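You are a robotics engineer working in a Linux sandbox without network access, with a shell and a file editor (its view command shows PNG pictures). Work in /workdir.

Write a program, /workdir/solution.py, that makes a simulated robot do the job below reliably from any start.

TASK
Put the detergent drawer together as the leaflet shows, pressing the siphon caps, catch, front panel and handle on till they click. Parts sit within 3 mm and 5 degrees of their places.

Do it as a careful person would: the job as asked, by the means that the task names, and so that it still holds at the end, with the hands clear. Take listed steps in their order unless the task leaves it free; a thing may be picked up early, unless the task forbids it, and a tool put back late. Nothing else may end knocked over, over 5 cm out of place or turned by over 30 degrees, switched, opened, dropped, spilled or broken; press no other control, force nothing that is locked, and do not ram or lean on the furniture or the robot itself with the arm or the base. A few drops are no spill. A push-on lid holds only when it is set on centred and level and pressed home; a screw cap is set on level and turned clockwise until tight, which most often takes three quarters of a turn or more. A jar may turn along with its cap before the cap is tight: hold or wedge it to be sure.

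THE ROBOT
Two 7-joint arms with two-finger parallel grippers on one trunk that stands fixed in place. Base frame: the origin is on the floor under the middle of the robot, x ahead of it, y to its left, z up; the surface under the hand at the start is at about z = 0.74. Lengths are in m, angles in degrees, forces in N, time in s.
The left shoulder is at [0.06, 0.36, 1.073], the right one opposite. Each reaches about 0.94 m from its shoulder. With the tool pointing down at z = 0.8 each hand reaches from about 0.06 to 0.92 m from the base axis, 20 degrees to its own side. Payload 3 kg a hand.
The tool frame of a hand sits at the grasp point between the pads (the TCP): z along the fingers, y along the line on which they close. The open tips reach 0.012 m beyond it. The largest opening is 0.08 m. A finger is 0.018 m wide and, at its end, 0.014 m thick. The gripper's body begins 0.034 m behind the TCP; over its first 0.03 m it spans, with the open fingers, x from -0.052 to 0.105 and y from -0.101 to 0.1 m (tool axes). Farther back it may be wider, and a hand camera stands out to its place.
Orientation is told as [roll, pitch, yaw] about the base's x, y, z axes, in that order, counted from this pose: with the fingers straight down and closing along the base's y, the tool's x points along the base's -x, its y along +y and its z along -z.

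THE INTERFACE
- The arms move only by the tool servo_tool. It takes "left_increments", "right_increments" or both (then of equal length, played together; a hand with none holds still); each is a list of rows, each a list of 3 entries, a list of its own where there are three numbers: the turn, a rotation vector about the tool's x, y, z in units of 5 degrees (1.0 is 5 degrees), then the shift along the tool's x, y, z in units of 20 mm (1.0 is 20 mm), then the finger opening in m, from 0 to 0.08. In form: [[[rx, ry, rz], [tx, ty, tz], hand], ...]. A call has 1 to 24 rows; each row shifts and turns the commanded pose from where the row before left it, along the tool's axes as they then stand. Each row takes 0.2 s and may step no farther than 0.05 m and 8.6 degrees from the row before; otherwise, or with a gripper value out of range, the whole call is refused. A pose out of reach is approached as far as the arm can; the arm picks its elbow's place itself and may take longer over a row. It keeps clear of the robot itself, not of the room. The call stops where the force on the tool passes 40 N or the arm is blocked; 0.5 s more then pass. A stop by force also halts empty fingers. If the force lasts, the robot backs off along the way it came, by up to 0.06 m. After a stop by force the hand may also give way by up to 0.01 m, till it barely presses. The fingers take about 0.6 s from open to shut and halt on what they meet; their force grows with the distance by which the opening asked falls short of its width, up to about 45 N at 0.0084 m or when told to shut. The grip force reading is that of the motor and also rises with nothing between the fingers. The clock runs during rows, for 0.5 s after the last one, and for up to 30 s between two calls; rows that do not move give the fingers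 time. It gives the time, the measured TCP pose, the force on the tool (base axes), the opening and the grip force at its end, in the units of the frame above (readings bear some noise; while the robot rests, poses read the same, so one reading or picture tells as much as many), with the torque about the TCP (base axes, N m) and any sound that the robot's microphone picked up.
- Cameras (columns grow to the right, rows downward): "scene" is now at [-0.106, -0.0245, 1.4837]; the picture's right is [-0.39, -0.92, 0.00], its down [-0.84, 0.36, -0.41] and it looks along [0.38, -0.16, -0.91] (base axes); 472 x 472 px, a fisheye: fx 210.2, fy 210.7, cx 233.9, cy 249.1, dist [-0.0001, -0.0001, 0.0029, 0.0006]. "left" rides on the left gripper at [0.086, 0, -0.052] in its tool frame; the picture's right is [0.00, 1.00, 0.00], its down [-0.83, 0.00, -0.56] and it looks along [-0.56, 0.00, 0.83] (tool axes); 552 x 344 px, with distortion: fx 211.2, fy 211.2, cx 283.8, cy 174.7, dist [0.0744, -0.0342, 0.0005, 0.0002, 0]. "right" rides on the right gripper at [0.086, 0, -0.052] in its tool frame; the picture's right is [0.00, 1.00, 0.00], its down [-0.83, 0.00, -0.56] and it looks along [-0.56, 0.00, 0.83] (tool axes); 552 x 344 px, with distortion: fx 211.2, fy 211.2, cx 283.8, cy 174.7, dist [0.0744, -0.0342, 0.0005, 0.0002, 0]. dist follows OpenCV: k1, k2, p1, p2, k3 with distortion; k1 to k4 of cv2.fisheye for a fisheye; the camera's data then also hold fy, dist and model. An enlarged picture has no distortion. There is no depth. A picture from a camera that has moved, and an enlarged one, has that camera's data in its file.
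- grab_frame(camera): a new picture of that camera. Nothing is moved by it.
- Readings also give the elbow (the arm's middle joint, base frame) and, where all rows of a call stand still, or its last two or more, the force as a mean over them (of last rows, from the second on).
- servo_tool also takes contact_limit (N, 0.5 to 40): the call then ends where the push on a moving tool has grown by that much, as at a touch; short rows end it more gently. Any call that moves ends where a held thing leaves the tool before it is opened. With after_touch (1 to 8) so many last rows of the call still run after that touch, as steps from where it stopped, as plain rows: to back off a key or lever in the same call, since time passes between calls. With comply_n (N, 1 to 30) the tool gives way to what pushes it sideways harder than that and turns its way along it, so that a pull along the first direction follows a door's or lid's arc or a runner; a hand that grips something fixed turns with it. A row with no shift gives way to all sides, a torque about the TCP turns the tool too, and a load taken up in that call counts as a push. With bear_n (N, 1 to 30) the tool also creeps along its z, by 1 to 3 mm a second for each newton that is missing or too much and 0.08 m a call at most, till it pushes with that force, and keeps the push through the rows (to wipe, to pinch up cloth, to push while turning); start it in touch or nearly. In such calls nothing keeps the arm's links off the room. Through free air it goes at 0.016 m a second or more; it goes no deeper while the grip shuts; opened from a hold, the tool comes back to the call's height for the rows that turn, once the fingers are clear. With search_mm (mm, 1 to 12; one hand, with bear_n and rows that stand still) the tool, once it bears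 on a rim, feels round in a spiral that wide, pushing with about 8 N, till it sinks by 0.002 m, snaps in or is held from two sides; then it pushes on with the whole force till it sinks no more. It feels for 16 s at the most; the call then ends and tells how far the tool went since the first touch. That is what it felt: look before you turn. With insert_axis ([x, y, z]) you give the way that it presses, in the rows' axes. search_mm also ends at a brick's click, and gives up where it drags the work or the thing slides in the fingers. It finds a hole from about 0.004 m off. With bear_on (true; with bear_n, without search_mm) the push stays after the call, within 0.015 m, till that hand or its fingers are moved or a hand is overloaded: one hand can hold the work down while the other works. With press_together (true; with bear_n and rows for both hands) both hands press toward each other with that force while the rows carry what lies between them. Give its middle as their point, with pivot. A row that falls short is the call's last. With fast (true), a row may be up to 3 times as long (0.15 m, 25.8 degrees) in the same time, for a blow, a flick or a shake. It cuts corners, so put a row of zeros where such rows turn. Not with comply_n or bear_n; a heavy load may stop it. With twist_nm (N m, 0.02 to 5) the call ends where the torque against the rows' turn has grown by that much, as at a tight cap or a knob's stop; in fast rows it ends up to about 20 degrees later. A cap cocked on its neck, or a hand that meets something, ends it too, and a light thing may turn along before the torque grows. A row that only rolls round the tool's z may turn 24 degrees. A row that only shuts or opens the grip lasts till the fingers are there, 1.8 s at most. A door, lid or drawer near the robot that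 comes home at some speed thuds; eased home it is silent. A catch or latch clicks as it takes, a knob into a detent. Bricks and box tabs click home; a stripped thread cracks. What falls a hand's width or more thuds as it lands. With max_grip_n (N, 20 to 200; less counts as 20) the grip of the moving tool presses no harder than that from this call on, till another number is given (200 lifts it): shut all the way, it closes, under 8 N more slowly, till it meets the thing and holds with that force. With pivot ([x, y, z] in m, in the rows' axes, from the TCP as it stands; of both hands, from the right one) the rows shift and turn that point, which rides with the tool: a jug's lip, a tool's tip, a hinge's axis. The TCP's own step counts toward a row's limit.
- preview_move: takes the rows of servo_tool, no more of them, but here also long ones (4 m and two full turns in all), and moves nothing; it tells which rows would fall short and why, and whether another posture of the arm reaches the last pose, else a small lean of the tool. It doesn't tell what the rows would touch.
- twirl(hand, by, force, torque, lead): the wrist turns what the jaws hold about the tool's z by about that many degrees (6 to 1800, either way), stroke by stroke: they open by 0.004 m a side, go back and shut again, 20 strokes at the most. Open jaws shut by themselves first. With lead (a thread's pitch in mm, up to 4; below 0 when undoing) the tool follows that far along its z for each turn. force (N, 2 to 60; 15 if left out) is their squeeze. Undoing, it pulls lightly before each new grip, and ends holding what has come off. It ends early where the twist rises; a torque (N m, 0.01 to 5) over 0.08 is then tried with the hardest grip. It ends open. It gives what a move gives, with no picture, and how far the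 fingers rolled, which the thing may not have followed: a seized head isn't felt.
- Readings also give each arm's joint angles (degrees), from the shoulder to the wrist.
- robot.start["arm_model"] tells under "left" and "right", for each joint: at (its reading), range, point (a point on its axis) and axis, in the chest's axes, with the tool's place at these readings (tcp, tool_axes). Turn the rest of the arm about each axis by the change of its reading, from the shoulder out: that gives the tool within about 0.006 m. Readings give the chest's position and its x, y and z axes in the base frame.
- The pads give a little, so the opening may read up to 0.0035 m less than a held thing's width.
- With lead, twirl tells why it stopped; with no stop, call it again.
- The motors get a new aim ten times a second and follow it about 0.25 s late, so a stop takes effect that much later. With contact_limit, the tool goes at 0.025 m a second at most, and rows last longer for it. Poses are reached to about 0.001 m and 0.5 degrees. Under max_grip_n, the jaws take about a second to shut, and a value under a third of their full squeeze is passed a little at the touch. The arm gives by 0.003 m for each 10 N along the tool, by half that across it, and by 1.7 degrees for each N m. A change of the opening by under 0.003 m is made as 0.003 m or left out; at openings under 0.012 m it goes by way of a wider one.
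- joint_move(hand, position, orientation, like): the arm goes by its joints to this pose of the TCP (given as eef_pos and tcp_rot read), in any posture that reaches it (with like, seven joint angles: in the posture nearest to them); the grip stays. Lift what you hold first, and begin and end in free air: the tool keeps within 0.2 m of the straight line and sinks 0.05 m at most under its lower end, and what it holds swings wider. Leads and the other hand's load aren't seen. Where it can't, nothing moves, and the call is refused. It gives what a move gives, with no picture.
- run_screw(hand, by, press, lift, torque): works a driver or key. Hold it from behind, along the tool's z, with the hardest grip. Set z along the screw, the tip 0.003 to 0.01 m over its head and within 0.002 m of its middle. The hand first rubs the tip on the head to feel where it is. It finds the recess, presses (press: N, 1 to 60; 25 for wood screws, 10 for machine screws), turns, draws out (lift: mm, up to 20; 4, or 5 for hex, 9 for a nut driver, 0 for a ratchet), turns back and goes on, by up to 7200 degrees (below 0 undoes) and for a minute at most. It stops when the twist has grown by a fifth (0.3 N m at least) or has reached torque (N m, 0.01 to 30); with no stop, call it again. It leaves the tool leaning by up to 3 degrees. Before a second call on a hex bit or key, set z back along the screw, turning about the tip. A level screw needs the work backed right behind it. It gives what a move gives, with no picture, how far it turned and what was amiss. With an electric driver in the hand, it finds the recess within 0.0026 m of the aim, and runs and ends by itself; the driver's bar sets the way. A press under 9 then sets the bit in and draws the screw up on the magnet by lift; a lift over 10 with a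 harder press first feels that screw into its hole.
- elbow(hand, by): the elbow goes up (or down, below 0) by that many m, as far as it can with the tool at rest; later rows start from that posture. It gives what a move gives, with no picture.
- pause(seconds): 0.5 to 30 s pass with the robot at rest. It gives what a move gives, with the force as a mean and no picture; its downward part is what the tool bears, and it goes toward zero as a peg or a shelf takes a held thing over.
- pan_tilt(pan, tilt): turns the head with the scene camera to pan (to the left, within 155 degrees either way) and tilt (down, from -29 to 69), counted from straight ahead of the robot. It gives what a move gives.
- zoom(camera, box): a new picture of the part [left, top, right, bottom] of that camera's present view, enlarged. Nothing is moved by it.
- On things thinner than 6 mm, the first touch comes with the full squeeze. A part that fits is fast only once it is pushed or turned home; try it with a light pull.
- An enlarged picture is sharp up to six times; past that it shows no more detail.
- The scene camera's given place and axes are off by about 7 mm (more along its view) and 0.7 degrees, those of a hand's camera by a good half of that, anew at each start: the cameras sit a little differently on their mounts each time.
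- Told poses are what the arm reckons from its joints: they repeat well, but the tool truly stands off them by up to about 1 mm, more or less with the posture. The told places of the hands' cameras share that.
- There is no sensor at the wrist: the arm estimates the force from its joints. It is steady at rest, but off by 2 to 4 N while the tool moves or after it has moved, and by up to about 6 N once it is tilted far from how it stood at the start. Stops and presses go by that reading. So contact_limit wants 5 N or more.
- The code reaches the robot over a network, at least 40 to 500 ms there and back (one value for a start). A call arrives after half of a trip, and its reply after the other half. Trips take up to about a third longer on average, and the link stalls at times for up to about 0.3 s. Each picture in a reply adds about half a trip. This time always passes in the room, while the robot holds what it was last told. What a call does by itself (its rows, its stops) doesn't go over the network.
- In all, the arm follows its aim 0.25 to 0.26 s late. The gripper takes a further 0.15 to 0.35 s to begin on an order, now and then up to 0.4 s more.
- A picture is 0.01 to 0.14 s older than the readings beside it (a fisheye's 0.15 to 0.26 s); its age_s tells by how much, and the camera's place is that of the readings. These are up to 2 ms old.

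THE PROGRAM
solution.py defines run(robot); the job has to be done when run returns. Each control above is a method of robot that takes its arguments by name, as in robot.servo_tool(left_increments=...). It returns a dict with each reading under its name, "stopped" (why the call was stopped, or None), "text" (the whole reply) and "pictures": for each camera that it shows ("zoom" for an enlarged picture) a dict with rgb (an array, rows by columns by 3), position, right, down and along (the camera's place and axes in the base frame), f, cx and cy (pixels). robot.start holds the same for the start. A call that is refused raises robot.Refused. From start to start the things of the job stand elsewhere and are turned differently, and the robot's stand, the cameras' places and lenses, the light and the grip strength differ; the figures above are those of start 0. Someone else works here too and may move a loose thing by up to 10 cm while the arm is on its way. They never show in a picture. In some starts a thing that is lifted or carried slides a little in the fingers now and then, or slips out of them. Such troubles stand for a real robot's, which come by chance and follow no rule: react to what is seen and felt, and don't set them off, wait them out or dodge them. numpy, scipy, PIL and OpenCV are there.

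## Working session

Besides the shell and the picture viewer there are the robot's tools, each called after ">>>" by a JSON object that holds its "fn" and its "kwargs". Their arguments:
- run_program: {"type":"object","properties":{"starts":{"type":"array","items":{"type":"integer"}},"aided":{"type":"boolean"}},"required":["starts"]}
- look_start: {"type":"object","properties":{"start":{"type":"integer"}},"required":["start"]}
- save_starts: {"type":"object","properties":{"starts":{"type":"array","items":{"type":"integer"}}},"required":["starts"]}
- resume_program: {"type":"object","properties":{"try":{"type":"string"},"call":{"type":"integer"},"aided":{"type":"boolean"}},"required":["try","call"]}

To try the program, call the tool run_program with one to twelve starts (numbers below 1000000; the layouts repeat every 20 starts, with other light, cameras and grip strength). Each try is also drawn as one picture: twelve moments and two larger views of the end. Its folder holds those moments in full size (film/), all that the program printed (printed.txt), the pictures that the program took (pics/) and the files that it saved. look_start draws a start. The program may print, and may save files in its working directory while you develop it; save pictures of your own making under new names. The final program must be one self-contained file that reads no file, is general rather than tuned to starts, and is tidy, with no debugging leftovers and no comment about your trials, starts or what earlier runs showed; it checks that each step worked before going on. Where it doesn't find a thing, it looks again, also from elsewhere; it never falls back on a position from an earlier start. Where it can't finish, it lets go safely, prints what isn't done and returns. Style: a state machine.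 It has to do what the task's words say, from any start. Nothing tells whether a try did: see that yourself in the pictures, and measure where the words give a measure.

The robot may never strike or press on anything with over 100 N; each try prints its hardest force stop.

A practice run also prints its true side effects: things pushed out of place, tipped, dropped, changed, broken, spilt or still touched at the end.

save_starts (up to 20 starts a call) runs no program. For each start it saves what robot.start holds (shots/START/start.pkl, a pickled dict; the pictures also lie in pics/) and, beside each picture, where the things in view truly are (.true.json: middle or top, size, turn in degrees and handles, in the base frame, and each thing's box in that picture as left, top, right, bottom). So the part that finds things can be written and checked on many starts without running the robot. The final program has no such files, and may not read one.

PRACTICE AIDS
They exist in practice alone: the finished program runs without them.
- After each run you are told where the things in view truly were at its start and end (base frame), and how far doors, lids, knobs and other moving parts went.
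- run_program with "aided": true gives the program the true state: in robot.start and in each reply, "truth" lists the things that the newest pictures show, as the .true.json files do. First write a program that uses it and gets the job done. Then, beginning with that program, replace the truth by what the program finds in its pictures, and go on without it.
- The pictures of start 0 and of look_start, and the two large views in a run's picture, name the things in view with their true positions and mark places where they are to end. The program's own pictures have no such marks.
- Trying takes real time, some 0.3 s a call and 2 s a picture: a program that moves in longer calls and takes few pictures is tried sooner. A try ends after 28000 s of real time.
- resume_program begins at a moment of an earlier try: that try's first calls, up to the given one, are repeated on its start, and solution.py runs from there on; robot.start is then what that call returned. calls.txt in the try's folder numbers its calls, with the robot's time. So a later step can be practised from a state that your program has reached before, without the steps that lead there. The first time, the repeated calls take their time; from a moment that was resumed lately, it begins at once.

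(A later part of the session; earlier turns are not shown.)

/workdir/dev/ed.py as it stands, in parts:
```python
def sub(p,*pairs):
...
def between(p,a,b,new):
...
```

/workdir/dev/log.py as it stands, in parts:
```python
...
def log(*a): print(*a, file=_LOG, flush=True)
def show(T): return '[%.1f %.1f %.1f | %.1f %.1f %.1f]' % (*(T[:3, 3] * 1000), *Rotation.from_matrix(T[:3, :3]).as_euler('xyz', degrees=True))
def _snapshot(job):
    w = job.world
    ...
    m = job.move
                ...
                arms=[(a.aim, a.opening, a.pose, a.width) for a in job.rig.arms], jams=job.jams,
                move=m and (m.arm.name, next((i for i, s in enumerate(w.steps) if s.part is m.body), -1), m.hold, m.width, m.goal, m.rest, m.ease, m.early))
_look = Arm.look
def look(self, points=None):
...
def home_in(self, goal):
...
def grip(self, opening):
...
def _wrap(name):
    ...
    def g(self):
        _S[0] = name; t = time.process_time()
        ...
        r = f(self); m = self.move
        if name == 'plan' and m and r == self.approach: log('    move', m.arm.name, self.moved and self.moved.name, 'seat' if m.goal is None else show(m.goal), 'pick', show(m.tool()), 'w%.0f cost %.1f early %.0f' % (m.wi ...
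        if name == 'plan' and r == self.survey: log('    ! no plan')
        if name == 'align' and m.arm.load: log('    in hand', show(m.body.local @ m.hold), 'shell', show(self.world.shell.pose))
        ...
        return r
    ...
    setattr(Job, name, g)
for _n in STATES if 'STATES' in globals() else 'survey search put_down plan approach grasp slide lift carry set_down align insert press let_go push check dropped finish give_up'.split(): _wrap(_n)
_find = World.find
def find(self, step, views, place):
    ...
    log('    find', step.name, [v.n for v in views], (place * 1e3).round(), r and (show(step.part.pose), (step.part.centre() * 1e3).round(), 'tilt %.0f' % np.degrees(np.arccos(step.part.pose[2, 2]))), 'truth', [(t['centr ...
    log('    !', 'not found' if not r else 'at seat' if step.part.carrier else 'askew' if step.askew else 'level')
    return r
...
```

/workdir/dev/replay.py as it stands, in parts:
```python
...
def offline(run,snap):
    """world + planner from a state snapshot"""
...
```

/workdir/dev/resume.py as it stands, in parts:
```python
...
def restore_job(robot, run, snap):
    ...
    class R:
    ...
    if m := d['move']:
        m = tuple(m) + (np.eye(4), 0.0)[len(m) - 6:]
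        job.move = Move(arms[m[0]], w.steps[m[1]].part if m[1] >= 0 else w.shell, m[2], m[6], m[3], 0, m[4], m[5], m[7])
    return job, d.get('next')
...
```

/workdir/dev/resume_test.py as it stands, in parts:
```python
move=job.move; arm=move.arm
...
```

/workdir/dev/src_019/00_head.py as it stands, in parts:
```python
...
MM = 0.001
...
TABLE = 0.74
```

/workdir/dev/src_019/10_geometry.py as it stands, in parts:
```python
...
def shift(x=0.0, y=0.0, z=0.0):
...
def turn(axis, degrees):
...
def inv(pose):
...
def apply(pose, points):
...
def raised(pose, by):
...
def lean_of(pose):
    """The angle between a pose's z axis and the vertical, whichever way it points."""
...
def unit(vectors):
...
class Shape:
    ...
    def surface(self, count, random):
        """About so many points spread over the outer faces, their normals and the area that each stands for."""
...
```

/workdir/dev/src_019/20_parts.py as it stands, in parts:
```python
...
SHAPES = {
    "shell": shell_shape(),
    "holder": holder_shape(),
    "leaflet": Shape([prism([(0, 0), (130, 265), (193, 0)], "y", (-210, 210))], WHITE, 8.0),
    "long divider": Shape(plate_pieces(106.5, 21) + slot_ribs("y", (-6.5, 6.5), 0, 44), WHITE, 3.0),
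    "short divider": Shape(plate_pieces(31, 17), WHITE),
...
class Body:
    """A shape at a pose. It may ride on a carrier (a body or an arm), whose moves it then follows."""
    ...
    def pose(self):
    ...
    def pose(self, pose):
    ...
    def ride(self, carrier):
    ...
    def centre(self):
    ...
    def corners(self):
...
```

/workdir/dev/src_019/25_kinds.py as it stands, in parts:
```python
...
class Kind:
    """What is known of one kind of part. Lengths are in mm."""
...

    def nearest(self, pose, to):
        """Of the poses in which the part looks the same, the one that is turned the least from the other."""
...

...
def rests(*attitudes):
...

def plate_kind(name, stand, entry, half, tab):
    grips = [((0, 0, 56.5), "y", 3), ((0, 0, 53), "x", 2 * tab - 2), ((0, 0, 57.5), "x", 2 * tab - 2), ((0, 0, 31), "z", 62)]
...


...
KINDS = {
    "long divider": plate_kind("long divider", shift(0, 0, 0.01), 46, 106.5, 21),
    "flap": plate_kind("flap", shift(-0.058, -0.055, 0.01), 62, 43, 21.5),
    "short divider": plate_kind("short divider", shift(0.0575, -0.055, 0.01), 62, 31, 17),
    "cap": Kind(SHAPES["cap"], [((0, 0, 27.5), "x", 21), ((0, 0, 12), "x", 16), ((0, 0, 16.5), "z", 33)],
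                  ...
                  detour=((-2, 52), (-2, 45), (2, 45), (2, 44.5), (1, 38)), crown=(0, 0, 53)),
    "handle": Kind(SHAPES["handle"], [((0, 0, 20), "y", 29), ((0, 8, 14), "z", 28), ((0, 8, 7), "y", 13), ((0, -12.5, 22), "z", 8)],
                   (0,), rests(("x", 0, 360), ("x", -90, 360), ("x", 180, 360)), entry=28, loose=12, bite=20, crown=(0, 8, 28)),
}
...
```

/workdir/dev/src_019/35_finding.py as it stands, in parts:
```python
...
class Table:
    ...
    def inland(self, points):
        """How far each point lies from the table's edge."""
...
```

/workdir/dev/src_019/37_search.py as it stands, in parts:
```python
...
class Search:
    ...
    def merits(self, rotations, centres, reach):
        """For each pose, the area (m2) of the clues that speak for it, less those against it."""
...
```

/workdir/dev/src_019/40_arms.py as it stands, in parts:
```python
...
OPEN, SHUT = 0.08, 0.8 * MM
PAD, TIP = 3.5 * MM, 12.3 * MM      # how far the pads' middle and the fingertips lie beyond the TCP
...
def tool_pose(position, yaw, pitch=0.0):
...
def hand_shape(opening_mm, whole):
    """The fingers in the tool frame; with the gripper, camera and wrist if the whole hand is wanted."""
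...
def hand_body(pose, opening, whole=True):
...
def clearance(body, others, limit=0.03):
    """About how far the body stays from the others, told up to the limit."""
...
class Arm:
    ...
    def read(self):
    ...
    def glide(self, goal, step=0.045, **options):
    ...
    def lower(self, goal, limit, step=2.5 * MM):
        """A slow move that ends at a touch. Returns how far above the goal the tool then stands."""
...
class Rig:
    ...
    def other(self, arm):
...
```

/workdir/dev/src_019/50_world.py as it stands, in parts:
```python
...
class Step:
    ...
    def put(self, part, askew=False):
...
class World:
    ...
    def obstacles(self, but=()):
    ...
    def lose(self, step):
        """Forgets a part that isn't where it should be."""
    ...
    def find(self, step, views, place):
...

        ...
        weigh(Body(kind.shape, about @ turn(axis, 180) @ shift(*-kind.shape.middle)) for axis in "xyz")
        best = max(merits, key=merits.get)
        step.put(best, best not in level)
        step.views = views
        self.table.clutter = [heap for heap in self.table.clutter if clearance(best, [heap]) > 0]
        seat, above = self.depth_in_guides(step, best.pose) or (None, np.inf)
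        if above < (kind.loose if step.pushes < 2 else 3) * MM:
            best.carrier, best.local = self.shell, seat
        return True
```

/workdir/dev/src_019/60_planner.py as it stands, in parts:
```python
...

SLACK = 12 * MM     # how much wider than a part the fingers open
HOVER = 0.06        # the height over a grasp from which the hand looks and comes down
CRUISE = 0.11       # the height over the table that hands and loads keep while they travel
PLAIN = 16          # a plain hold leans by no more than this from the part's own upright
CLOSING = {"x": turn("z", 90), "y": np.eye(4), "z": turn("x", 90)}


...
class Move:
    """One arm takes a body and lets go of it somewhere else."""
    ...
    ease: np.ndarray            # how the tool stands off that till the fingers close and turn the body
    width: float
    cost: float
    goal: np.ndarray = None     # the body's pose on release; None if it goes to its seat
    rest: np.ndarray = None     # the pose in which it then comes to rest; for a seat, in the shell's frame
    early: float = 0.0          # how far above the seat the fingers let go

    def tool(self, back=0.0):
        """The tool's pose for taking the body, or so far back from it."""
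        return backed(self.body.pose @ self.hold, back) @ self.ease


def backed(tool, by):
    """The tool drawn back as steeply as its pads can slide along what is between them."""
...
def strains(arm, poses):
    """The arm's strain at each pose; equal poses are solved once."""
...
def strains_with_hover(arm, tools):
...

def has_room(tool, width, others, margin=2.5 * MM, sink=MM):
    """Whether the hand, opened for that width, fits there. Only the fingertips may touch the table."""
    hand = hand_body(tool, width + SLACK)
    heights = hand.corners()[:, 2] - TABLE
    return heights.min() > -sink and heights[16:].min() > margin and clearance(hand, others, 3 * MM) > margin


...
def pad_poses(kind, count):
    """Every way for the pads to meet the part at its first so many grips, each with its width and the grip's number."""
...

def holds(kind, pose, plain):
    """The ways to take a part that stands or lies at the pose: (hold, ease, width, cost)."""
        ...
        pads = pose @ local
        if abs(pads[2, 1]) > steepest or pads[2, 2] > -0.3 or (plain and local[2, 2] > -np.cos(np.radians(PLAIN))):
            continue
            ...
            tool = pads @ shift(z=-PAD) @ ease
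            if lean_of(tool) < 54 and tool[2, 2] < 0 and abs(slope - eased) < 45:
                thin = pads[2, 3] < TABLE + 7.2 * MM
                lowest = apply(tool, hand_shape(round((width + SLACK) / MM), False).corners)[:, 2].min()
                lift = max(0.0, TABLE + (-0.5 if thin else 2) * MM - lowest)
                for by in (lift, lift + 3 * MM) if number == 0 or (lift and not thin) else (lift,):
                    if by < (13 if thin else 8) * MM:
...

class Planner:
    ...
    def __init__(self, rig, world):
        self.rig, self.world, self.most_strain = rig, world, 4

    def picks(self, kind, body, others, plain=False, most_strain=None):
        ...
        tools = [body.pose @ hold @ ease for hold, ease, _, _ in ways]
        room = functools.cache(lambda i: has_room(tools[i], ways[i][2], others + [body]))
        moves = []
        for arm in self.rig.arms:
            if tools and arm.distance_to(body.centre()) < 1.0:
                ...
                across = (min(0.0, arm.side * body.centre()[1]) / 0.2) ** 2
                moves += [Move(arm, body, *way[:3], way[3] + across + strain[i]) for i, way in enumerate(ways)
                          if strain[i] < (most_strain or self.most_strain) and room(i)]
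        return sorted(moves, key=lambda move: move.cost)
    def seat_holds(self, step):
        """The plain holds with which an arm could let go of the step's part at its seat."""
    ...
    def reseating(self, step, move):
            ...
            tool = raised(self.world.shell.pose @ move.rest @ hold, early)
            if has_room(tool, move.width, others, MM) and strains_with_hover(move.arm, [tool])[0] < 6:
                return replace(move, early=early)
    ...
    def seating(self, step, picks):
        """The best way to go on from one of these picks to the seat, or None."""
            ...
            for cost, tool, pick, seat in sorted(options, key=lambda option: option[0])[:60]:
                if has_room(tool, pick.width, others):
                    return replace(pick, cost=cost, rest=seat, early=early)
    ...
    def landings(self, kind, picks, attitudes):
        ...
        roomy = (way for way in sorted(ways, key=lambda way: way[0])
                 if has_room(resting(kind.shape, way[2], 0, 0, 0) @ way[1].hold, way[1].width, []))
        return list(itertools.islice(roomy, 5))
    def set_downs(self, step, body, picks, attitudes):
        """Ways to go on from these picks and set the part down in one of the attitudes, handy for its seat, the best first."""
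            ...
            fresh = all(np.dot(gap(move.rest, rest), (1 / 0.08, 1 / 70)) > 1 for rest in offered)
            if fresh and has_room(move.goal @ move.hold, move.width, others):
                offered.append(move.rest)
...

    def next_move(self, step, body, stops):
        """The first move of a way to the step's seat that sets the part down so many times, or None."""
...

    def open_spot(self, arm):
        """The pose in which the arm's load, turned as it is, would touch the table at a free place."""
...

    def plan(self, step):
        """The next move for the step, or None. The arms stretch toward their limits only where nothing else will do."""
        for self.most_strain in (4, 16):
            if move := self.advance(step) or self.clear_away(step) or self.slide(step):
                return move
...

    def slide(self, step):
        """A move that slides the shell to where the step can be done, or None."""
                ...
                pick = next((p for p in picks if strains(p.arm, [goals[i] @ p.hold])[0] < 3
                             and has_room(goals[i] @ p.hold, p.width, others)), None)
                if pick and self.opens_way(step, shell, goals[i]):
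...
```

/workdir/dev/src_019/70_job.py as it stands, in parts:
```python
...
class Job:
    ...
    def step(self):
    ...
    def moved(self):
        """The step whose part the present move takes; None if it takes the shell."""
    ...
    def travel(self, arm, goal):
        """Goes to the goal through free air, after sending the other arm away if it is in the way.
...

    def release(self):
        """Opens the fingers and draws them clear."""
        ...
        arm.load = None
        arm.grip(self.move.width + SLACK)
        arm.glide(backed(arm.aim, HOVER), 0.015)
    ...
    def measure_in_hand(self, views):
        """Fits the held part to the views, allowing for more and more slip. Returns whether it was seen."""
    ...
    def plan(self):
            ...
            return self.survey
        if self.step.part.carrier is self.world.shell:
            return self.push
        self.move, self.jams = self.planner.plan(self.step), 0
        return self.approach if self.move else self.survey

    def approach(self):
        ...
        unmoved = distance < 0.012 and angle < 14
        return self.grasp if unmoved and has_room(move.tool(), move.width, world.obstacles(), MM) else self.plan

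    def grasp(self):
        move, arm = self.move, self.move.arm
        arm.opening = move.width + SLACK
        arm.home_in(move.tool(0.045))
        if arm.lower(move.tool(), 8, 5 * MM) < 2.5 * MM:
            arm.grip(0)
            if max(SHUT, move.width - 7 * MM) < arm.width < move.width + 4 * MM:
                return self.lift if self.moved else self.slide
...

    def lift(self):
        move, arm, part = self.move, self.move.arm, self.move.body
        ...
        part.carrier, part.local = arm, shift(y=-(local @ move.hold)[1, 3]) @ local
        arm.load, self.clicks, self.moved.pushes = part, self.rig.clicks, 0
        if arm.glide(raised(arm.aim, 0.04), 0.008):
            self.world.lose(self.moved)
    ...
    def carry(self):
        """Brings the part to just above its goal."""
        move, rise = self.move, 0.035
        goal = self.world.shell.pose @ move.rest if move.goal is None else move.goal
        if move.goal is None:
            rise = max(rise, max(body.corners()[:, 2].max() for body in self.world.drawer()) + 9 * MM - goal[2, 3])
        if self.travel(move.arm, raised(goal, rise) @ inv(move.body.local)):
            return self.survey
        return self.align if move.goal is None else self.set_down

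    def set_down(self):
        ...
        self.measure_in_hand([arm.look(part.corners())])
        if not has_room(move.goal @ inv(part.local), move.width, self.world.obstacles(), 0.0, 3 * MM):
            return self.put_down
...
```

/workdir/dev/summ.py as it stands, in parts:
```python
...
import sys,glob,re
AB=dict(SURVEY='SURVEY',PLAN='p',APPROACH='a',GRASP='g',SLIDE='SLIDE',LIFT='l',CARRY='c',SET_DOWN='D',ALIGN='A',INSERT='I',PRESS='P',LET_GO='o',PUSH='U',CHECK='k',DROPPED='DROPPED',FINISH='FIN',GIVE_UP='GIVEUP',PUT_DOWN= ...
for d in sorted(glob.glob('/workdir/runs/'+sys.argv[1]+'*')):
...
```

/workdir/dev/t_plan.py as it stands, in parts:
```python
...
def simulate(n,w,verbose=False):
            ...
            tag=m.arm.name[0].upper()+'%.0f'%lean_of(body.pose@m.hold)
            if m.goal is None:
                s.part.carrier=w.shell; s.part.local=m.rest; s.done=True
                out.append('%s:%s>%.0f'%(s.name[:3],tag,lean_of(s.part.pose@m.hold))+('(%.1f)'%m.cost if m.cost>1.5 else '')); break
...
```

```bash
cd /workdir && cat > /tmp/e.py <<'E'
exec(open('/workdir/dev/ed.py').read())
P='src/60_planner.py'
sub(P,
'''SLACK = 12 * MM     # how much wider than a part the fingers open
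''','',
'''CLOSING = {"x": turn("z", 90), "y": np.eye(4), "z": turn("x", 90)}
''','''CLOSING = {"x": turn("z", 90), "y": np.eye(4), "z": turn("x", 90), "yz": turn("x", -47)}

# What the planner allows itself: the arm's strain, the hand's clearance, and how much wider than a part the fingers open.
Limits = collections.namedtuple("Limits", "strain margin slack")
EASY, TIGHT = Limits(4, 2.5 * MM, 12 * MM), Limits(16, 0.5 * MM, 7 * MM)
# The stops that a part may make on its way to its seat: in the other hand, or on the table.
HANDED, UPRIGHT, LYING = "handed", "upright", "lying"
WAYS = [(), (UPRIGHT,), (LYING, UPRIGHT), (HANDED,), (HANDED, UPRIGHT), (UPRIGHT, UPRIGHT)]
PLATE_WAYS = [(), (HANDED,), (LYING, HANDED)]
''',
'''    width: float
    cost: float
''','''    width: float                # of the body between the pads
    opening: float              # of the fingers while they come and go
    cost: float
''',
'''    early: float = 0.0          # how far above the seat the fingers let go
''','''    early: float = 0.0          # how far above the seat the fingers let go
    then: "Move" = None         # the other hand's move, if that takes the body over at the goal
''',
'''        return backed(self.body.pose @ self.hold, back) @ self.ease
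''','''        tool = self.body.pose @ self.hold
        return tool @ shift(z=-back) if isinstance(self.body.carrier, Arm) else backed(tool, back) @ self.ease
''',
'''def has_room(tool, width, others, margin=2.5 * MM, sink=MM):
    """Whether the hand, opened for that width, fits there. Only the fingertips may touch the table."""
    hand = hand_body(tool, width + SLACK)
''','''def has_room(tool, opening, others, margin=EASY.margin, sink=MM):
    """Whether the hand fits there. Only the fingertips may touch the table."""
    hand = hand_body(tool, opening)
''',
'''def holds(kind, pose, plain):''','''def is_plain(pads):
    return pads[2, 2] < -np.cos(np.radians(PLAIN))


def holds(kind, pose, plain):''',
'''(plain and local[2, 2] > -np.cos(np.radians(PLAIN))):''','''(plain and not is_plain(local)):''',
'''            if lean_of(tool) < 54 and tool[2, 2] < 0 and abs(slope - eased) < 45:
                thin = pads[2, 3] < TABLE + 7.2 * MM
                lowest = apply(tool, hand_shape(round((width + SLACK) / MM), False).corners)[:, 2].min()
''','''            thin = pads[2, 3] < TABLE + 7.2 * MM
            if lean_of(tool) < (9 if thin and kind.is_plate else 54) and tool[2, 2] < 0 and abs(slope - eased) < 45:
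                lowest = apply(tool, hand_shape(round((width + EASY.slack) / MM), False).corners)[:, 2].min()
''',
'''self.rig, self.world, self.most_strain = rig, world, 4''','''self.rig, self.world, self.limits = rig, world, EASY''',
'''        room = functools.cache(lambda i: has_room(tools[i], ways[i][2], others + [body]))
        moves = []
''','''        openings = [min(OPEN, way[2] + self.limits.slack) for way in ways]
        room = functools.cache(lambda i: has_room(tools[i], openings[i], others + [body], self.limits.margin)
                               and clearance(hand_body(tools[i], ways[i][2], False), others, MM) > 0)
        moves = []
''',
'''Move(arm, body, *way[:3], way[3] + across + strain[i])''','''Move(arm, body, *way[:3], openings[i], way[3] + across + strain[i])''',
'''(most_strain or self.most_strain)''','''(most_strain or self.limits.strain)''',
'has_room(tool, move.width, others, MM)','has_room(tool, move.opening, others, MM)',
'has_room(tool, pick.width, others)','has_room(tool, pick.opening, others)',
'way[1].hold, way[1].width, []','way[1].hold, way[1].opening, []',
'move.goal @ move.hold, move.width, others','move.goal @ move.hold, move.opening, others',
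'goals[i] @ p.hold, p.width, others','goals[i] @ p.hold, p.opening, others',
'''        """The next move for the step, or None. The arms stretch toward their limits only where nothing else will do."""
        for self.most_strain in (4, 16):''','''        """The next move for the step, or None. The arms go toward their limits only where nothing else will do."""
        for self.limits in (EASY, TIGHT):''',
)
between(P,'    def next_move(self','    def open_spot(','''    def meeting(self, pick, take):
        """The body's pose in the air at which both arms hold it with the least strain, and that strain."""
        mine, theirs = pick.hold[:3, 2], take.hold[:3, 2]
        frame, leftward, up = shift(*(pick.hold + take.hold)[:3, 3] / 2), unit(theirs - mine) * pick.arm.side, -unit(mine + theirs)
        frame[:3, :3] = np.c_[np.cross(leftward, up), leftward, up]
        poses = np.array([shift(x, 0, TABLE + 0.24) @ turn("z", yaw) @ turn("y", roll) @ turn("x", tip) @ inv(frame) for x, yaw, roll, tip
                          in itertools.product((0.5, 0.58, 0.66), (0, -25, 25), (0, -15, -30, 15), (0, -12, 12))])
        strain = strains(pick.arm, poses @ pick.hold) + strains(take.arm, poses @ take.hold)
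        strain += strains(take.arm, poses @ take.hold @ shift(z=-2 * HOVER))
        return poses[strain.argmin()], strain.min()

    def hand_overs(self, kind, picks, plain):
        """Ways to go on from these picks and hold the part out to the other hand, the best first."""
        takes = [(pads @ shift(z=-PAD), width, (lean_of(pads) / 18) ** 2 + (number > 0))
                 for pads, width, number in pad_poses(kind, 1 if plain else None) if is_plain(pads) or (not plain and pads[2, 2] < -0.6)]
        pairs = [(pick.cost + cost + 6 * along ** 2, pick, hold, width) for pick in picks[:120] for hold, width, cost in takes
                 if -0.75 < (along := pick.hold[:3, 2] @ hold[:3, 2]) < 0.6]
        for cost, pick, hold, width in sorted(pairs, key=lambda pair: pair[0])[:20000]:
            giver, opening = [hand_body(pick.hold, pick.opening)], min(OPEN, width + EASY.slack)
            stages = (hand_body(hold, opening), hand_body(hold @ shift(z=-HOVER), OPEN))
            if all(clearance(hand, giver, 0.014) > 0.012 for hand in stages) and clearance(stages[0], [Body(kind.shape, np.eye(4))]) > 2 * MM:
                take = Move(self.rig.other(pick.arm), pick.body, hold, np.eye(4), width, opening, cost)
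                goal, strain = self.meeting(pick, take)
                yield replace(pick, goal=goal, rest=goal, then=take) if strain < self.limits.strain else None

    def onward(self, step, body, picks, stops):
        """The first move of a way from one of these picks to the seat, with these stops; None if there is none."""
        kind = step.kind
        if not stops:
            return self.seating(step, picks)
        if stops[0] == HANDED:
            moves = filter(None, itertools.islice(self.hand_overs(kind, picks, not (stops[1:] or kind.is_plate)), 60))
            moves = (replace(move, then=self.onward(step, body, [move.then], stops[1:])) for move in moves)
            return next((move for move in moves if move.then), None)
        moves = itertools.islice(self.set_downs(step, body, picks, [np.eye(4)] if stops[0] == UPRIGHT else kind.lying()), 6)
        return next((move for move in moves if self.next_move(step, Body(body.shape, move.rest), [stops[1:]])), None)

    def next_move(self, step, body, ways):
        """The first move of the first of these ways that leads to the step's seat, or None."""
        others = self.world.obstacles(but=[step.part])
        picks = functools.cache(lambda plain: self.picks(step.kind, body, others, plain))
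        for stops in ways:
            plain = not stops and (not step.kind.is_plate or bool(picks(True)) or body.carrier is self.world.holder)
            if picks(plain) and (move := self.onward(step, body, picks(plain), stops)):
                return move
        return None

    def advance(self, step):
        """The next move of the step's own part, or None if there is no way as things stand."""
        ways = PLATE_WAYS if step.kind.is_plate else WAYS
        if step.part.carrier is self.world.holder and self.limits is EASY:
            ways = ways[:1]
        return self.next_move(step, step.part, ways) if self.seat_holds(step) else None

    def aside(self, step, picks):
        """Ways to go on from these picks and put the step's part anywhere on the table."""
        return self.set_downs(step, step.part, picks, [np.eye(4)] + step.kind.lying())

''')
K='src/25_kinds.py'
sub(K,'''    def nearest(self''','''    def lying(self):
        """The attitudes in which it rests on a side."""
        return [rest @ turn("z", spin) for rest, _ in self.rests if lean_of(rest) > 45 for spin in self.turns]

    def nearest(self''')
between(K,'def plate_kind','SHELL = ','''def plate_kind(name, stand, entry, half, depth, across):
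    grips = [((0, 0, z), "y", 3) for z in (depth, 57)] + [((0, 0, 31), "z", 62), ((half - 7, 0, 22), "y", 3)]
    grips += [((x, 0, z), "y", 3) for x in (half - 9, 0.55 * half) for z in (7, 38)]
    grips += [((x, 0, 22.5), "z", 45) for x in across] or [((0, 0, z), "x", 2 * half) for z in (14, 33)]
    return Kind(SHAPES[name], grips, rests=rests(("x", 90, 360)), stand=stand, entry=entry, loose=26, crown=(0, 0, 62))


''')
sub(K,'46, 106.5, 21)','46, 106.5, 55, (33, 60, 90))','62, 43, 21.5)','62, 43, 51, (33,))','62, 31, 17)','62, 31, 51, ())',
'''    "handle": Kind(SHAPES["handle"], [((0, 0, 20), "y", 29), ((0, 8, 14), "z", 28), ((0, 8, 7), "y", 13), ((0, -12.5, 22), "z", 8)],
''','''    "handle": Kind(SHAPES["handle"], [((x, 0, 20), "y", 29) for x in (0, -25, 25)] + [((x, 0, 13), "yz", 39) for x in (-25, 25)]
                   + [((x, 8, z), axis, width) for x in (0, -32, 32) for z, axis, width in ((14, "z", 28), (7, "y", 13))],
''')
J='src/70_job.py'
sub(J,'arm.grip(self.move.width + SLACK)','arm.grip(self.move.opening)',
'''        return self.grasp if unmoved and has_room(move.tool(), move.width, world.obstacles(), MM) else self.plan
''','''        roomy = has_room(move.tool(), move.opening, world.obstacles(), self.planner.limits.margin - 1.5 * MM)
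        return self.grasp if unmoved and roomy else self.plan
''',
'inv(part.local), move.width, self.world','inv(part.local), move.opening, self.world',
'''    def release(self):''','''    def close_on(self, move):
        """Goes in and shuts the fingers. Returns whether they hold something of the right width."""
        arm = move.arm
        arm.opening = move.opening
        arm.home_in(move.tool(0.045))
        if arm.lower(move.tool(), 8, 5 * MM) > 2.5 * MM:
            return False
        arm.grip(0)
        return max(SHUT, move.width - 7 * MM) < arm.width < move.width + 4 * MM

    def release(self):''',
'''        if self.step.part.carrier is self.world.shell:
''','''        if self.step.part.carrier is self.world.shell and not self.step.askew:
''',
'''self.moved.pushes = part, self.rig.clicks, 0
''','''self.moved.pushes, self.moved.askew = part, self.rig.clicks, 0, False
''',
'''        move, rise = self.move, 0.035
''','''        move, rise = self.move, 0.0 if self.move.then else 0.035
''',
'''        return self.align if move.goal is None else self.set_down
''','''        return self.align if move.goal is None else self.hand_over if move.then else self.set_down

    def hand_over(self):
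        """The other hand takes the part from the one that holds it out."""
        giver, part = self.move.arm, self.move.body
        take = replace(self.move.then, body=part)
        own = giver.look(part.corners())
        take.arm.opening = OPEN
        if not self.measure_in_hand([own]) or take.arm.glide(take.tool(2 * HOVER)) or take.arm.glide(take.tool(HOVER)):
            return self.put_down
        self.measure_in_hand([own, take.arm.look()])
        giver.load = None
        if clearance(hand_body(take.tool(), take.opening), [giver.hand()]) < 4 * MM or not self.close_on(take):
            take.arm.grip(take.opening)
            take.arm.glide(take.tool(2 * HOVER))
            giver.load = part
            return self.put_down
        part.ride(None)
        giver.grip(self.move.opening)
        giver.glide(giver.aim @ shift(z=-HOVER), 0.015)
        self.travel(giver, giver.parking)
        self.move = take
        return self.lift
''')
between(J,'    def grasp(self','    def slide(self','''    def grasp(self):
        if self.close_on(self.move):
            return self.lift if self.moved else self.slide
        self.release()
        return self.approach

''')
sub(J,'''        if self.travel(move.arm, raised(goal, rise) @ inv(move.body.local)):
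''','''        if move.then:
            self.travel(move.then.arm, move.then.arm.parking)
        if self.travel(move.arm, raised(goal, rise) @ inv(move.body.local)):
''')
sub('src/50_world.py','''            best.carrier, best.local = self.shell, seat
''','''            step.put(Body(kind.shape, seat, self.shell))
        elif step.askew and (np.abs(apply(inv(self.shell.pose), best.centre())) < self.shell.shape.high)[:2].all():
            best.ride(self.shell)
''')
sub('dev/log.py',"carry set_down align","carry hand_over set_down align",
"m.goal, m.rest, m.ease, m.early))","m.goal, m.rest, m.ease, m.early, m.opening, m.then and (m.then.hold, m.then.width, m.then.opening, m.then.goal, m.then.rest, m.then.early)))",
"if name == 'plan' and r == self.survey","if name == 'plan' and r == self.approach and m.then: log('    then', show(m.goal @ m.hold), show(m.goal @ m.then.hold), 'take', show(m.then.hold), 'give', show(m.hold), 'early %.0f' % (m.then.early * 1e3))\n        if name == 'plan' and r == self.survey",
"'at seat' if step.part.carrier else 'askew' if step.askew else 'level'","('in shell' if step.part.carrier else 'askew') if step.askew else 'at seat' if step.part.carrier else 'level'")
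sub('dev/resume.py',"m[2], m[6], m[3], 0, m[4], m[5], m[7])","m[2], m[6], m[3], m[8] if len(m) > 8 else m[3] + 0.012, 0, m[4], m[5], m[7])\n        if len(m) > 9 and (t := m[9]): job.move.then = Move(job.rig.other(job.move.arm), job.move.body, t[0], np.eye(4), t[1], t[2], 0, *t[3:])")
sub('dev/summ.py',"SET_DOWN='D'","SET_DOWN='D',HAND_OVER='H'")
sub('dev/t_plan.py',"            if m.goal is None:\n","            if m.then: out.append('HAND(%s %.0f/%.0f)'%(tag,lean_of(m.goal@m.hold),lean_of(m.goal@m.then.hold))); body.pose=m.goal; m=m.then; tag=m.arm.name[0].upper()\n            if m.goal is None:\n")
E
python3 /tmp/e.py && cat > dev/t_case.py <<'E'
"""usage: t_case.py RUN:SNAP:STEPINDEX ...  plans from logged snapshots"""
exec(open('/workdir/dev/replay.py').read())
def describe(m,w):
    if m is None: return 'NO PLAN'
    if m.body is w.shell: return 'slide'
    s='%s w%.0f lean %.0f hold %s'%(m.arm.name[0],m.width*1e3,lean_of(m.tool()),show(m.hold))
    if m.then: return s+' HAND %.0f/%.0f at %s -> %s %s'%(lean_of(m.goal@m.hold),lean_of(m.goal@m.then.hold),(m.goal[:3,3]*100).round(),show(m.then.hold),'seat early %.0f'%(m.then.early*1e3) if m.then.goal is None else 'down')
    return s+(' seat early %.0f'%(m.early*1e3) if m.goal is None else ' down '+show(m.rest))
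if __name__=='__main__':
  for a in sys.argv[1:]:
    run,snap,idx=a.split(':'); w,P=offline(run,snap); s=w.steps[int(idx)]; t=time.time()
    if s.askew and (np.abs(apply(inv(w.shell.pose),s.part.centre()))<w.shell.shape.high)[:2].all(): s.part.ride(w.shell)
    m=P.plan(s); print(a,s.name,describe(m,w),'easy' if P.limits is EASY else 'TIGHT','%.0fs'%(time.time()-t),flush=True)
E
timeout 570 python3 dev/t_case.py 019_start80:s108_search:1 019_start80:s393_search:8 019_start83:s044_search:0 019_start84:s311_search:8 019_start85:s409_search:8 019_start86:s365_search:4 019_start82:s086_search:2; ls runs/019_start86/s3[56]*search* runs/019_start82/s0*search*
```

```text
019_start80:s108_search:1 flap r w45 lean 0 hold [33.0 10.2 22.5 | -90.00 0.00 180.00] HAND 47/47 at [66. -2. 95.] -> [-34.5 0.0 41.5 | -180.00 7.50 -180.00] seat early 26 easy 0s
019_start80:s393_search:8 handle r w39 lean 31 hold [-26.7 7.8 19.9 | -128.92 19.94 -157.11] HAND 37/37 at [50. -0. 96.] -> [26.8 0.0 23.0 | 180.00 30.00 0.00] down easy 1s
019_start83:s044_search:0 long divider NO PLAN TIGHT 6s
019_start84:s311_search:8 handle r w13 lean 30 hold [32.5 8.0 3.5 | -0.00 -7.50 0.00] HAND 68/68 at [66. -1. 98.] -> [-22.9 0.0 22.8 | 180.00 37.50 0.00] down easy 1s
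019_start85:s409_search:8 handle r w29 lean 30 hold [26.8 -0.0 10.8 | 0.00 -30.00 -0.00] HAND 68/68 at [66. -2. 98.] -> [-24.1 0.0 23.4 | 180.00 -15.00 180.00] down easy 0s
runs/019_start82/s086_search.pkl
runs/019_start86/s364_search.pklTraceback (most recent call last):
  File "/workdir/dev/t_case.py", line 11, in <module>
    run,snap,idx=a.split(':'); w,P=offline(run,snap); s=w.steps[int(idx)]; t=time.time()
                                   ~~~~~~~^^^^^^^^^^
  File "<string>", line 22, in offline
IndexError: list index out of range
```

```bash
cd /workdir && cat > /tmp/e.py <<'E'
exec(open('/workdir/dev/ed.py').read())
P='src/60_planner.py'
sub(P,'''    def plan(self, step):''','''    def touches(self, part):
        """The moves that set shut fingertips on top of the part, the easiest first."""
        points, normals, _ = part.shape.surface(80, np.random.default_rng(0))
        points = apply(part.pose, points[normals @ part.pose[2, :3] > 0.5])
        tools = [raised(tool_pose(point, yaw), TIP) for point in points for yaw in range(0, 360, 20)]
        moves = [Move(arm, part, inv(part.pose) @ tool, np.eye(4), 0.0, 0.0, strain + 30 * np.linalg.norm(tool[:2, 3] - part.centre()[:2]))
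                 for arm in self.rig.arms for tool, strain in zip(tools, strains_with_hover(arm, tools)) if strain < self.limits.strain]
        return sorted(moves, key=lambda move: move.cost)

    def drag(self, step):
        """A move that draws a loose part out from between other things under the fingertips, or None."""
        part, others = step.part, self.world.obstacles(but=[step.part])
        if part.carrier:
            return None
        room, ways = clearance(part, others, 0.09), []
        for length, bearing in itertools.product((0.06, 0.11, 0.16), range(0, 360, 10)):
            path = [shift(*apply(turn("z", bearing), (length * s, 0, 0))) @ part.pose for s in (0.15, 0.4, 0.7, 1)]
            end = Body(part.shape, path[-1])
            gain = clearance(end, others, 0.09) - room
            if gain > 0.015 and self.world.table.inland(end.corners()).min() > 0.03:
                if all(clearance(Body(part.shape, raised(pose, 4 * MM)), others, MM) > 0 for pose in path):
                    ways.append((0.2 * length - gain, path))
        touches = [move for move in (self.touches(part) if ways else []) if has_room(move.tool(), 0.0, others)]
        for _, path in sorted(ways, key=lambda way: way[0])[:20]:
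            for move in touches[:100]:
                tools = [pose @ move.hold for pose in path]
                if all(has_room(tool, 0.0, others) for tool in tools) and strains(move.arm, tools).max() < self.limits.strain:
                    return replace(move, goal=path[-1], rest=path[-1])
        return None

    def plan(self, step):''',
'or self.slide(step):','or self.slide(step) or self.drag(step):')
J='src/70_job.py'
sub(J,'''        return self.approach if self.move else self.survey
''','''        return self.survey if self.move is None else self.approach if self.move.width else self.drag
''','''    def lift(self):''','''    def drag(self):
        """Draws a part out into the open under the shut fingertips."""
        move, arm = self.move, self.move.arm
        arm.opening = 0.0
        if not self.travel(arm, move.tool(HOVER)):
            arm.lower(move.tool(-0.015), 6, 5 * MM)
            arm.glide(move.goal @ inv(move.body.pose) @ arm.aim, 0.008, bear_n=6)
            arm.aim, move.body.pose = arm.pose, move.goal
            arm.glide(raised(arm.aim, HOVER), 0.015)
        self.world.lose(self.moved)
        return self.search

    def lift(self):''')
sub('dev/log.py',"grasp slide lift","grasp slide drag lift","if name == 'plan' and m and r == self.approach:","if name == 'plan' and m and r in (self.approach, self.drag):")
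sub('dev/t_case.py',"    s='%s w","    if not m.width: return 'drag %s %s'%(m.arm.name,((m.goal-m.body.pose)[:2,3]*1e3).round())\n    s='%s w")
E
python3 /tmp/e.py && timeout 570 python3 dev/t_case.py 019_start83:s044_search:0 019_start86:s364_search:4 019_start82:s086_search:2; timeout 400 python3 dev/t_plan.py | cut -c1-200
```

```text
019_start83:s044_search:0 long divider NO PLAN TIGHT 7s
019_start86:s364_search:4 cap NO PLAN TIGHT 46s
019_start82:s086_search:2 short divider l w3 lean 29 hold [-14.6 -0.0 4.5 | 0.00 45.00 180.00] HAND 61/61 at [50.  3. 98.] -> [0.9 0.0 54.4 | 180.00 -15.00 180.00] seat early 0 easy 1s
0 lon:L0>0 fla:L0>0 sho:L0>0 [L48>37 0.46,-0.03] cap:R0>0 cap:R0>0 ins:R0>0 cat:R8>8(1.7) pan:L0>0 han:R0>0 2s
1 lon:L0>0 fla:L0>0 sho:L0>0 cap:R0>0 cap:R0>0 ins:R0>0 cat:R0>0 pan:L0>0 han:R0>0 1s
2 lon:L0>0 fla:L0>0 sho:L0>0 [R5>5 0.48,0.03] [R40>40 0.52,-0.12] cap:R0>0 cap:R8>8 ins:L0>0 [R30>55 0.55,-0.18] cat:R0>0 pan:L0>0 han:R0>0 3s
3 lon:L0>0 fla:L0>0 sho:R0>0 [R5>5 0.61,-0.49] [R48>37 0.61,-0.51] cap:R0>0 [R5>5 0.61,-0.49] [R48>37 0.61,-0.51] cap:R0>0 ins:R0>0 SLIDE(r -4,-2,0 1s) cat:R0>0 pan:L0>0 han:R8>8(1.6) 4s
4 lon:L0>0 fla:L0>0 sho:L0>0 [R33>52 0.61,-0.30] cap:R0>0 cap:R0>0 ins:R0>0 cat:R0>0 pan:L0>0 han:R0>0 2s
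5 lon:R0>0 fla:L0>0 sho:R0>0 [R3>3 0.48,-0.56] [R48>37 0.49,-0.57] cap:R0>0 cap:R0>0 ins:R0>0 [L30>50 0.64,-0.06] cat:R0>0 pan:L0>0 han:R0>0 3s
6 lon:L0>0 fla:L0>0 sho:R0>0 CLEAR [R0>0 0.64,-0.33] [R5>5 0.54,-0.58] [R48>37 0.55,-0.57] cap:R0>0 cap:R0>0 ins:R0>0 [R45>35 0.61,-0.36] cat:R0>0 pan:L0>0 han:R0>0 5s
7 lon:L0>0 fla:L0>0 sho:L0>0 [L5>5 0.54,0.11] [L48>37 0.55,0.12] cap:L0>0 cap:R0>0 ins:R0>0 cat:R0>0 pan:L8>8 han:R0>0 4s
8 lon:R0>0 fla:R0>0(1.8) sho:R0>0 [R5>5 0.54,-0.55] [R40>40 0.55,-0.57] cap:R0>0 cap:R0>0 ins:R0>0 [R45>35 0.55,-0.06] cat:R0>0 pan:R8>8(1.5) han:R0>0 3s
9 lon:L0>0 fla:L0>0 sho:R0>0 [R48>37 0.61,-0.30] cap:R0>0 [R3>3 0.61,-0.31] [R48>37 0.61,-0.33] cap:R0>0 ins:R0>0 [R0>0 0.61,-0.40] [R30>55 0.61,-0.42] cat:R0>0 pan:L0>0 han:R0>0 4s
10 lon:L0>0 fla:L0>0 sho:L0>0 [R33>48 0.58,-0.21] cap:R0>0 cap:R0>0 ins:R0>0 cat:R0>0 pan:L0>0 han:R0>0 2s
11 lon:L8>8(1.9) SLIDE(r -10,-0,75 1s) fla:L0>0 sho:L0>0 cap:R0>0 cap:R0>0 ins:R0>0 cat:R0>0 SLIDE(r -0,-0,30 1s) pan:L0>0 han:R0>0 3s
12 lon:L0>0 fla:L0>0 sho:L0>0 [R3>3 0.49,0.10] [L33>52 0.52,0.15] cap:L0>0 [L13>13 0.52,0.13] [L48>37 0.52,0.15] cap:L0>0 ins:R0>0 cat:R8>8 pan:L8>8 han:R8>8 5s
13 lon:L0>0 fla:R0>0(2.0) sho:L0>0 cap:R0>0 cap:R0>0 ins:L0>0 [R45>35 0.58,-0.48] cat:R0>0 pan:L0>0 han:R0>0 2s
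14 SLIDE(r -10,12,-0 1s) lon:L0>0 fla:L0>0 sho:L0>0 [L5>5 0.63,0.52] [L33>43 0.64,0.51] cap:L0>0 cap:R0>0 ins:R0>0 cat:R15>15(3.0) pan:L8>8 han:R0>0 3s
15 lon:L0>0 fla:L0>0 sho:L0>0 cap:R0>0 cap:R0>0 ins:R0>0 cat:R0>0 pan:L0>0 han:R0>0 2s
16 lon:L0>0 fla:L0>0 sho:L0>0 [R5>5 0.54,-0.11] [R33>43 0.55,-0.12] cap:R0>0 cap:R8>8 ins:R8>8 cat:R0>0 pan:L15>15(3.8) [R0>0 0.58,-0.15] han:L15>15(4.1) 4s
17 lon:L0>0 fla:L0>0 sho:L0>0 cap:R0>0 cap:R0>0 [R37>37 0.64,-0.42] ins:R0>0 cat:R0>0 pan:L8>8 han:R0>0 2s
18 lon:L0>0 fla:L0>0 sho:L0>0 SLIDE(l -6,-0,0 93s) [R33>52 0.64,-0.30] cap:R0>0 cap:R0>0 ins:R15>15(3.6) [R0>0 0.61,-0.12] cat:L0>0 pan:L0>0 [R23>23 0.64,-0.15] han:R0>0 96s
19 lon:L0>0 fla:L0>0 sho:L0>0 cap:R0>0 [R48>37 0.58,-0.21] cap:R0>0 ins:R0>0 cat:R0>0 pan:L0>0 han:R0>0 2s
```

```bash
cd /workdir && cat > /tmp/c.py <<'E'
import sys; sys.argv=['x']
exec(open('/workdir/dev/replay.py').read())
w,P=offline('019_start83','s044_search'); s=w.steps[0]; part=s.part; others=w.obstacles(but=[part])
room=clearance(part,others,0.09); print(room,show(w.shell.pose),show(w.holder.pose))
for length in (0.06,0.11,0.16):
    o=[]
    for b in range(0,360,10):
        path=[shift(*apply(turn('z',b),(length*q,0,0)))@part.pose for q in (0.15,0.4,0.7,1)]
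        c=min(clearance(Body(part.shape,raised(p,4*MM)),others,MM) for p in path)
        if c>-0.003: o.append((b,round(c*1e3,1),round(clearance(Body(part.shape,path[-1]),others,0.09)*1e3)))
    print(length,o)
T=P.touches(part); print(len(T),sum(has_room(m.tool(),0.0,others) for m in T))
w,P=offline('019_start86','s364_search'); s=w.steps[4]; s.part.ride(w.shell); print(show(s.part.local),[show(x.part.local) for x in w.steps[:4] if x.part])
for P.limits in (EASY,TIGHT): print(len(P.picks(s.kind,s.part,w.obstacles(but=[s.part]))),len(P.seat_holds(s)))
E
python3 /tmp/c.py | cut -c1-400
```

```text
0.0006710903098794251 [649.8 -79.8 740.4 | 0.06 0.00 -89.80] [612.6 188.1 740.1 | -0.01 0.01 -66.52]
0.06 [(0, 1.0, 4), (10, 1.0, 6), (20, 1.0, 1), (30, np.float64(0.3), -1), (40, np.float64(-1.6), -3), (50, np.float64(-2.0), -5), (160, np.float64(-2.2), -2), (170, np.float64(-2.2), -2), (180, np.float64(0.7), 0), (190, np.float64(-1.4), -1), (200, np.float64(-1.5), -2), (210, np.float64(-1.5), -2), (220, np.float64(-1.5), -2), (230, np.float64(-1.6), -2), (240, np.float64(-1.5), -2), (250, np.fl
0.11 [(160, np.float64(-2.5), -5), (170, np.float64(-2.4), -5), (180, np.float64(-1.5), -2), (190, np.float64(-1.4), 1), (200, np.float64(-1.5), -2), (210, np.float64(-1.5), -2), (220, np.float64(-1.5), -2), (230, np.float64(-1.5), -2), (240, np.float64(-1.5), -2), (250, np.float64(-1.6), -2), (260, np.float64(-1.5), -2), (270, np.float64(-1.5), -2), (280, np.float64(-1.5), -2), (290, np.float64(-
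0.16 [(30, np.float64(-2.2), -3), (150, np.float64(-2.4), -5), (160, np.float64(-1.7), -5), (170, np.float64(-1.8), -3), (180, np.float64(-2.5), 5), (190, np.float64(-1.3), 13), (200, np.float64(-1.4), -1), (210, np.float64(-1.5), -1), (220, np.float64(-1.5), -1), (230, np.float64(-1.5), -2), (240, np.float64(-1.5), -2), (250, np.float64(-2.9), -2), (270, np.float64(-1.5), -2), (280, np.float64(-1
1065 357
[65.2 -56.8 3.8 | 0.47 2.64 42.21] ['[12.0 0.0 4.0 | 0.00 0.00 90.00]', '[-33.2 0.0 4.0 | 0.00 0.00 0.00]', '[45.0 70.0 7.0 | 0.00 0.00 -30.00]']
0 80
0 185
```

```bash
cd /workdir && cat > /tmp/e.py <<'E'
exec(open('/workdir/dev/ed.py').read())
P='src/60_planner.py'
sub(P,'''        return self.next_move(step, step.part, ways) if self.seat_holds(step) else None
''','''        return (self.next_move(step, step.part, ways) or self.drag(step)) if self.seat_holds(step) else None
''',
' or self.slide(step) or self.drag(step):',' or self.slide(step):',
'''        if part.carrier:
            return None
        room''','''        if part.carrier or (self.limits is EASY and not step.kind.is_plate):
            return None
        room''',
'''itertools.product((0.06, 0.11, 0.16), range(0, 360, 10)):
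            path = [shift(*apply(turn("z", bearing), (length * s, 0, 0))) @ part.pose for s in (0.15, 0.4, 0.7, 1)]
''','''itertools.product((0.06, 0.12, 0.2), range(0, 360, 8)):
            path = [shift(*apply(turn("z", bearing), (way, 0, 0))) @ part.pose for way in np.arange(0.02, length + MM, 0.02)]
''')
sub('src/50_world.py','''        best = max(merits, key=merits.get)
        step.put''','''        best = max(merits, key=merits.get)
        if step.name == "cap" and best not in level:
            spins = (best.pose @ turn("z", spin) for spin in range(0, 180, 2))
            best.pose = min(spins, key=lambda pose: abs(pose[:3, 0] @ self.shell.pose[:3, 0]))
        step.put''')
E
python3 /tmp/e.py && timeout 570 python3 dev/t_case.py 019_start83:s044_search:0; cat > /tmp/c.py <<'E'
import sys; sys.argv=['x']
exec(open('/workdir/dev/t_case.py').read().split('if __name__')[0])
w,P=offline('019_start86','s364_search'); s=w.steps[4]; s.part.ride(w.shell); s.part.local=s.part.local@turn('z',-42.2)
for P.limits in (EASY,TIGHT): print(len(P.picks(s.kind,s.part,w.obstacles(but=[s.part]))),len(P.seat_holds(s)))
print(describe(P.plan(s),w))
E
python3 /tmp/c.py
```

```text
019_start83:s044_search:0 long divider NO PLAN TIGHT 11s
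0 80
2 185
r w16 lean 5 hold [-0.5 0.0 15.5 | 180.00 -7.50 0.00] down [490.0 60.0 740.0 | 0.00 0.00 0.00]
```

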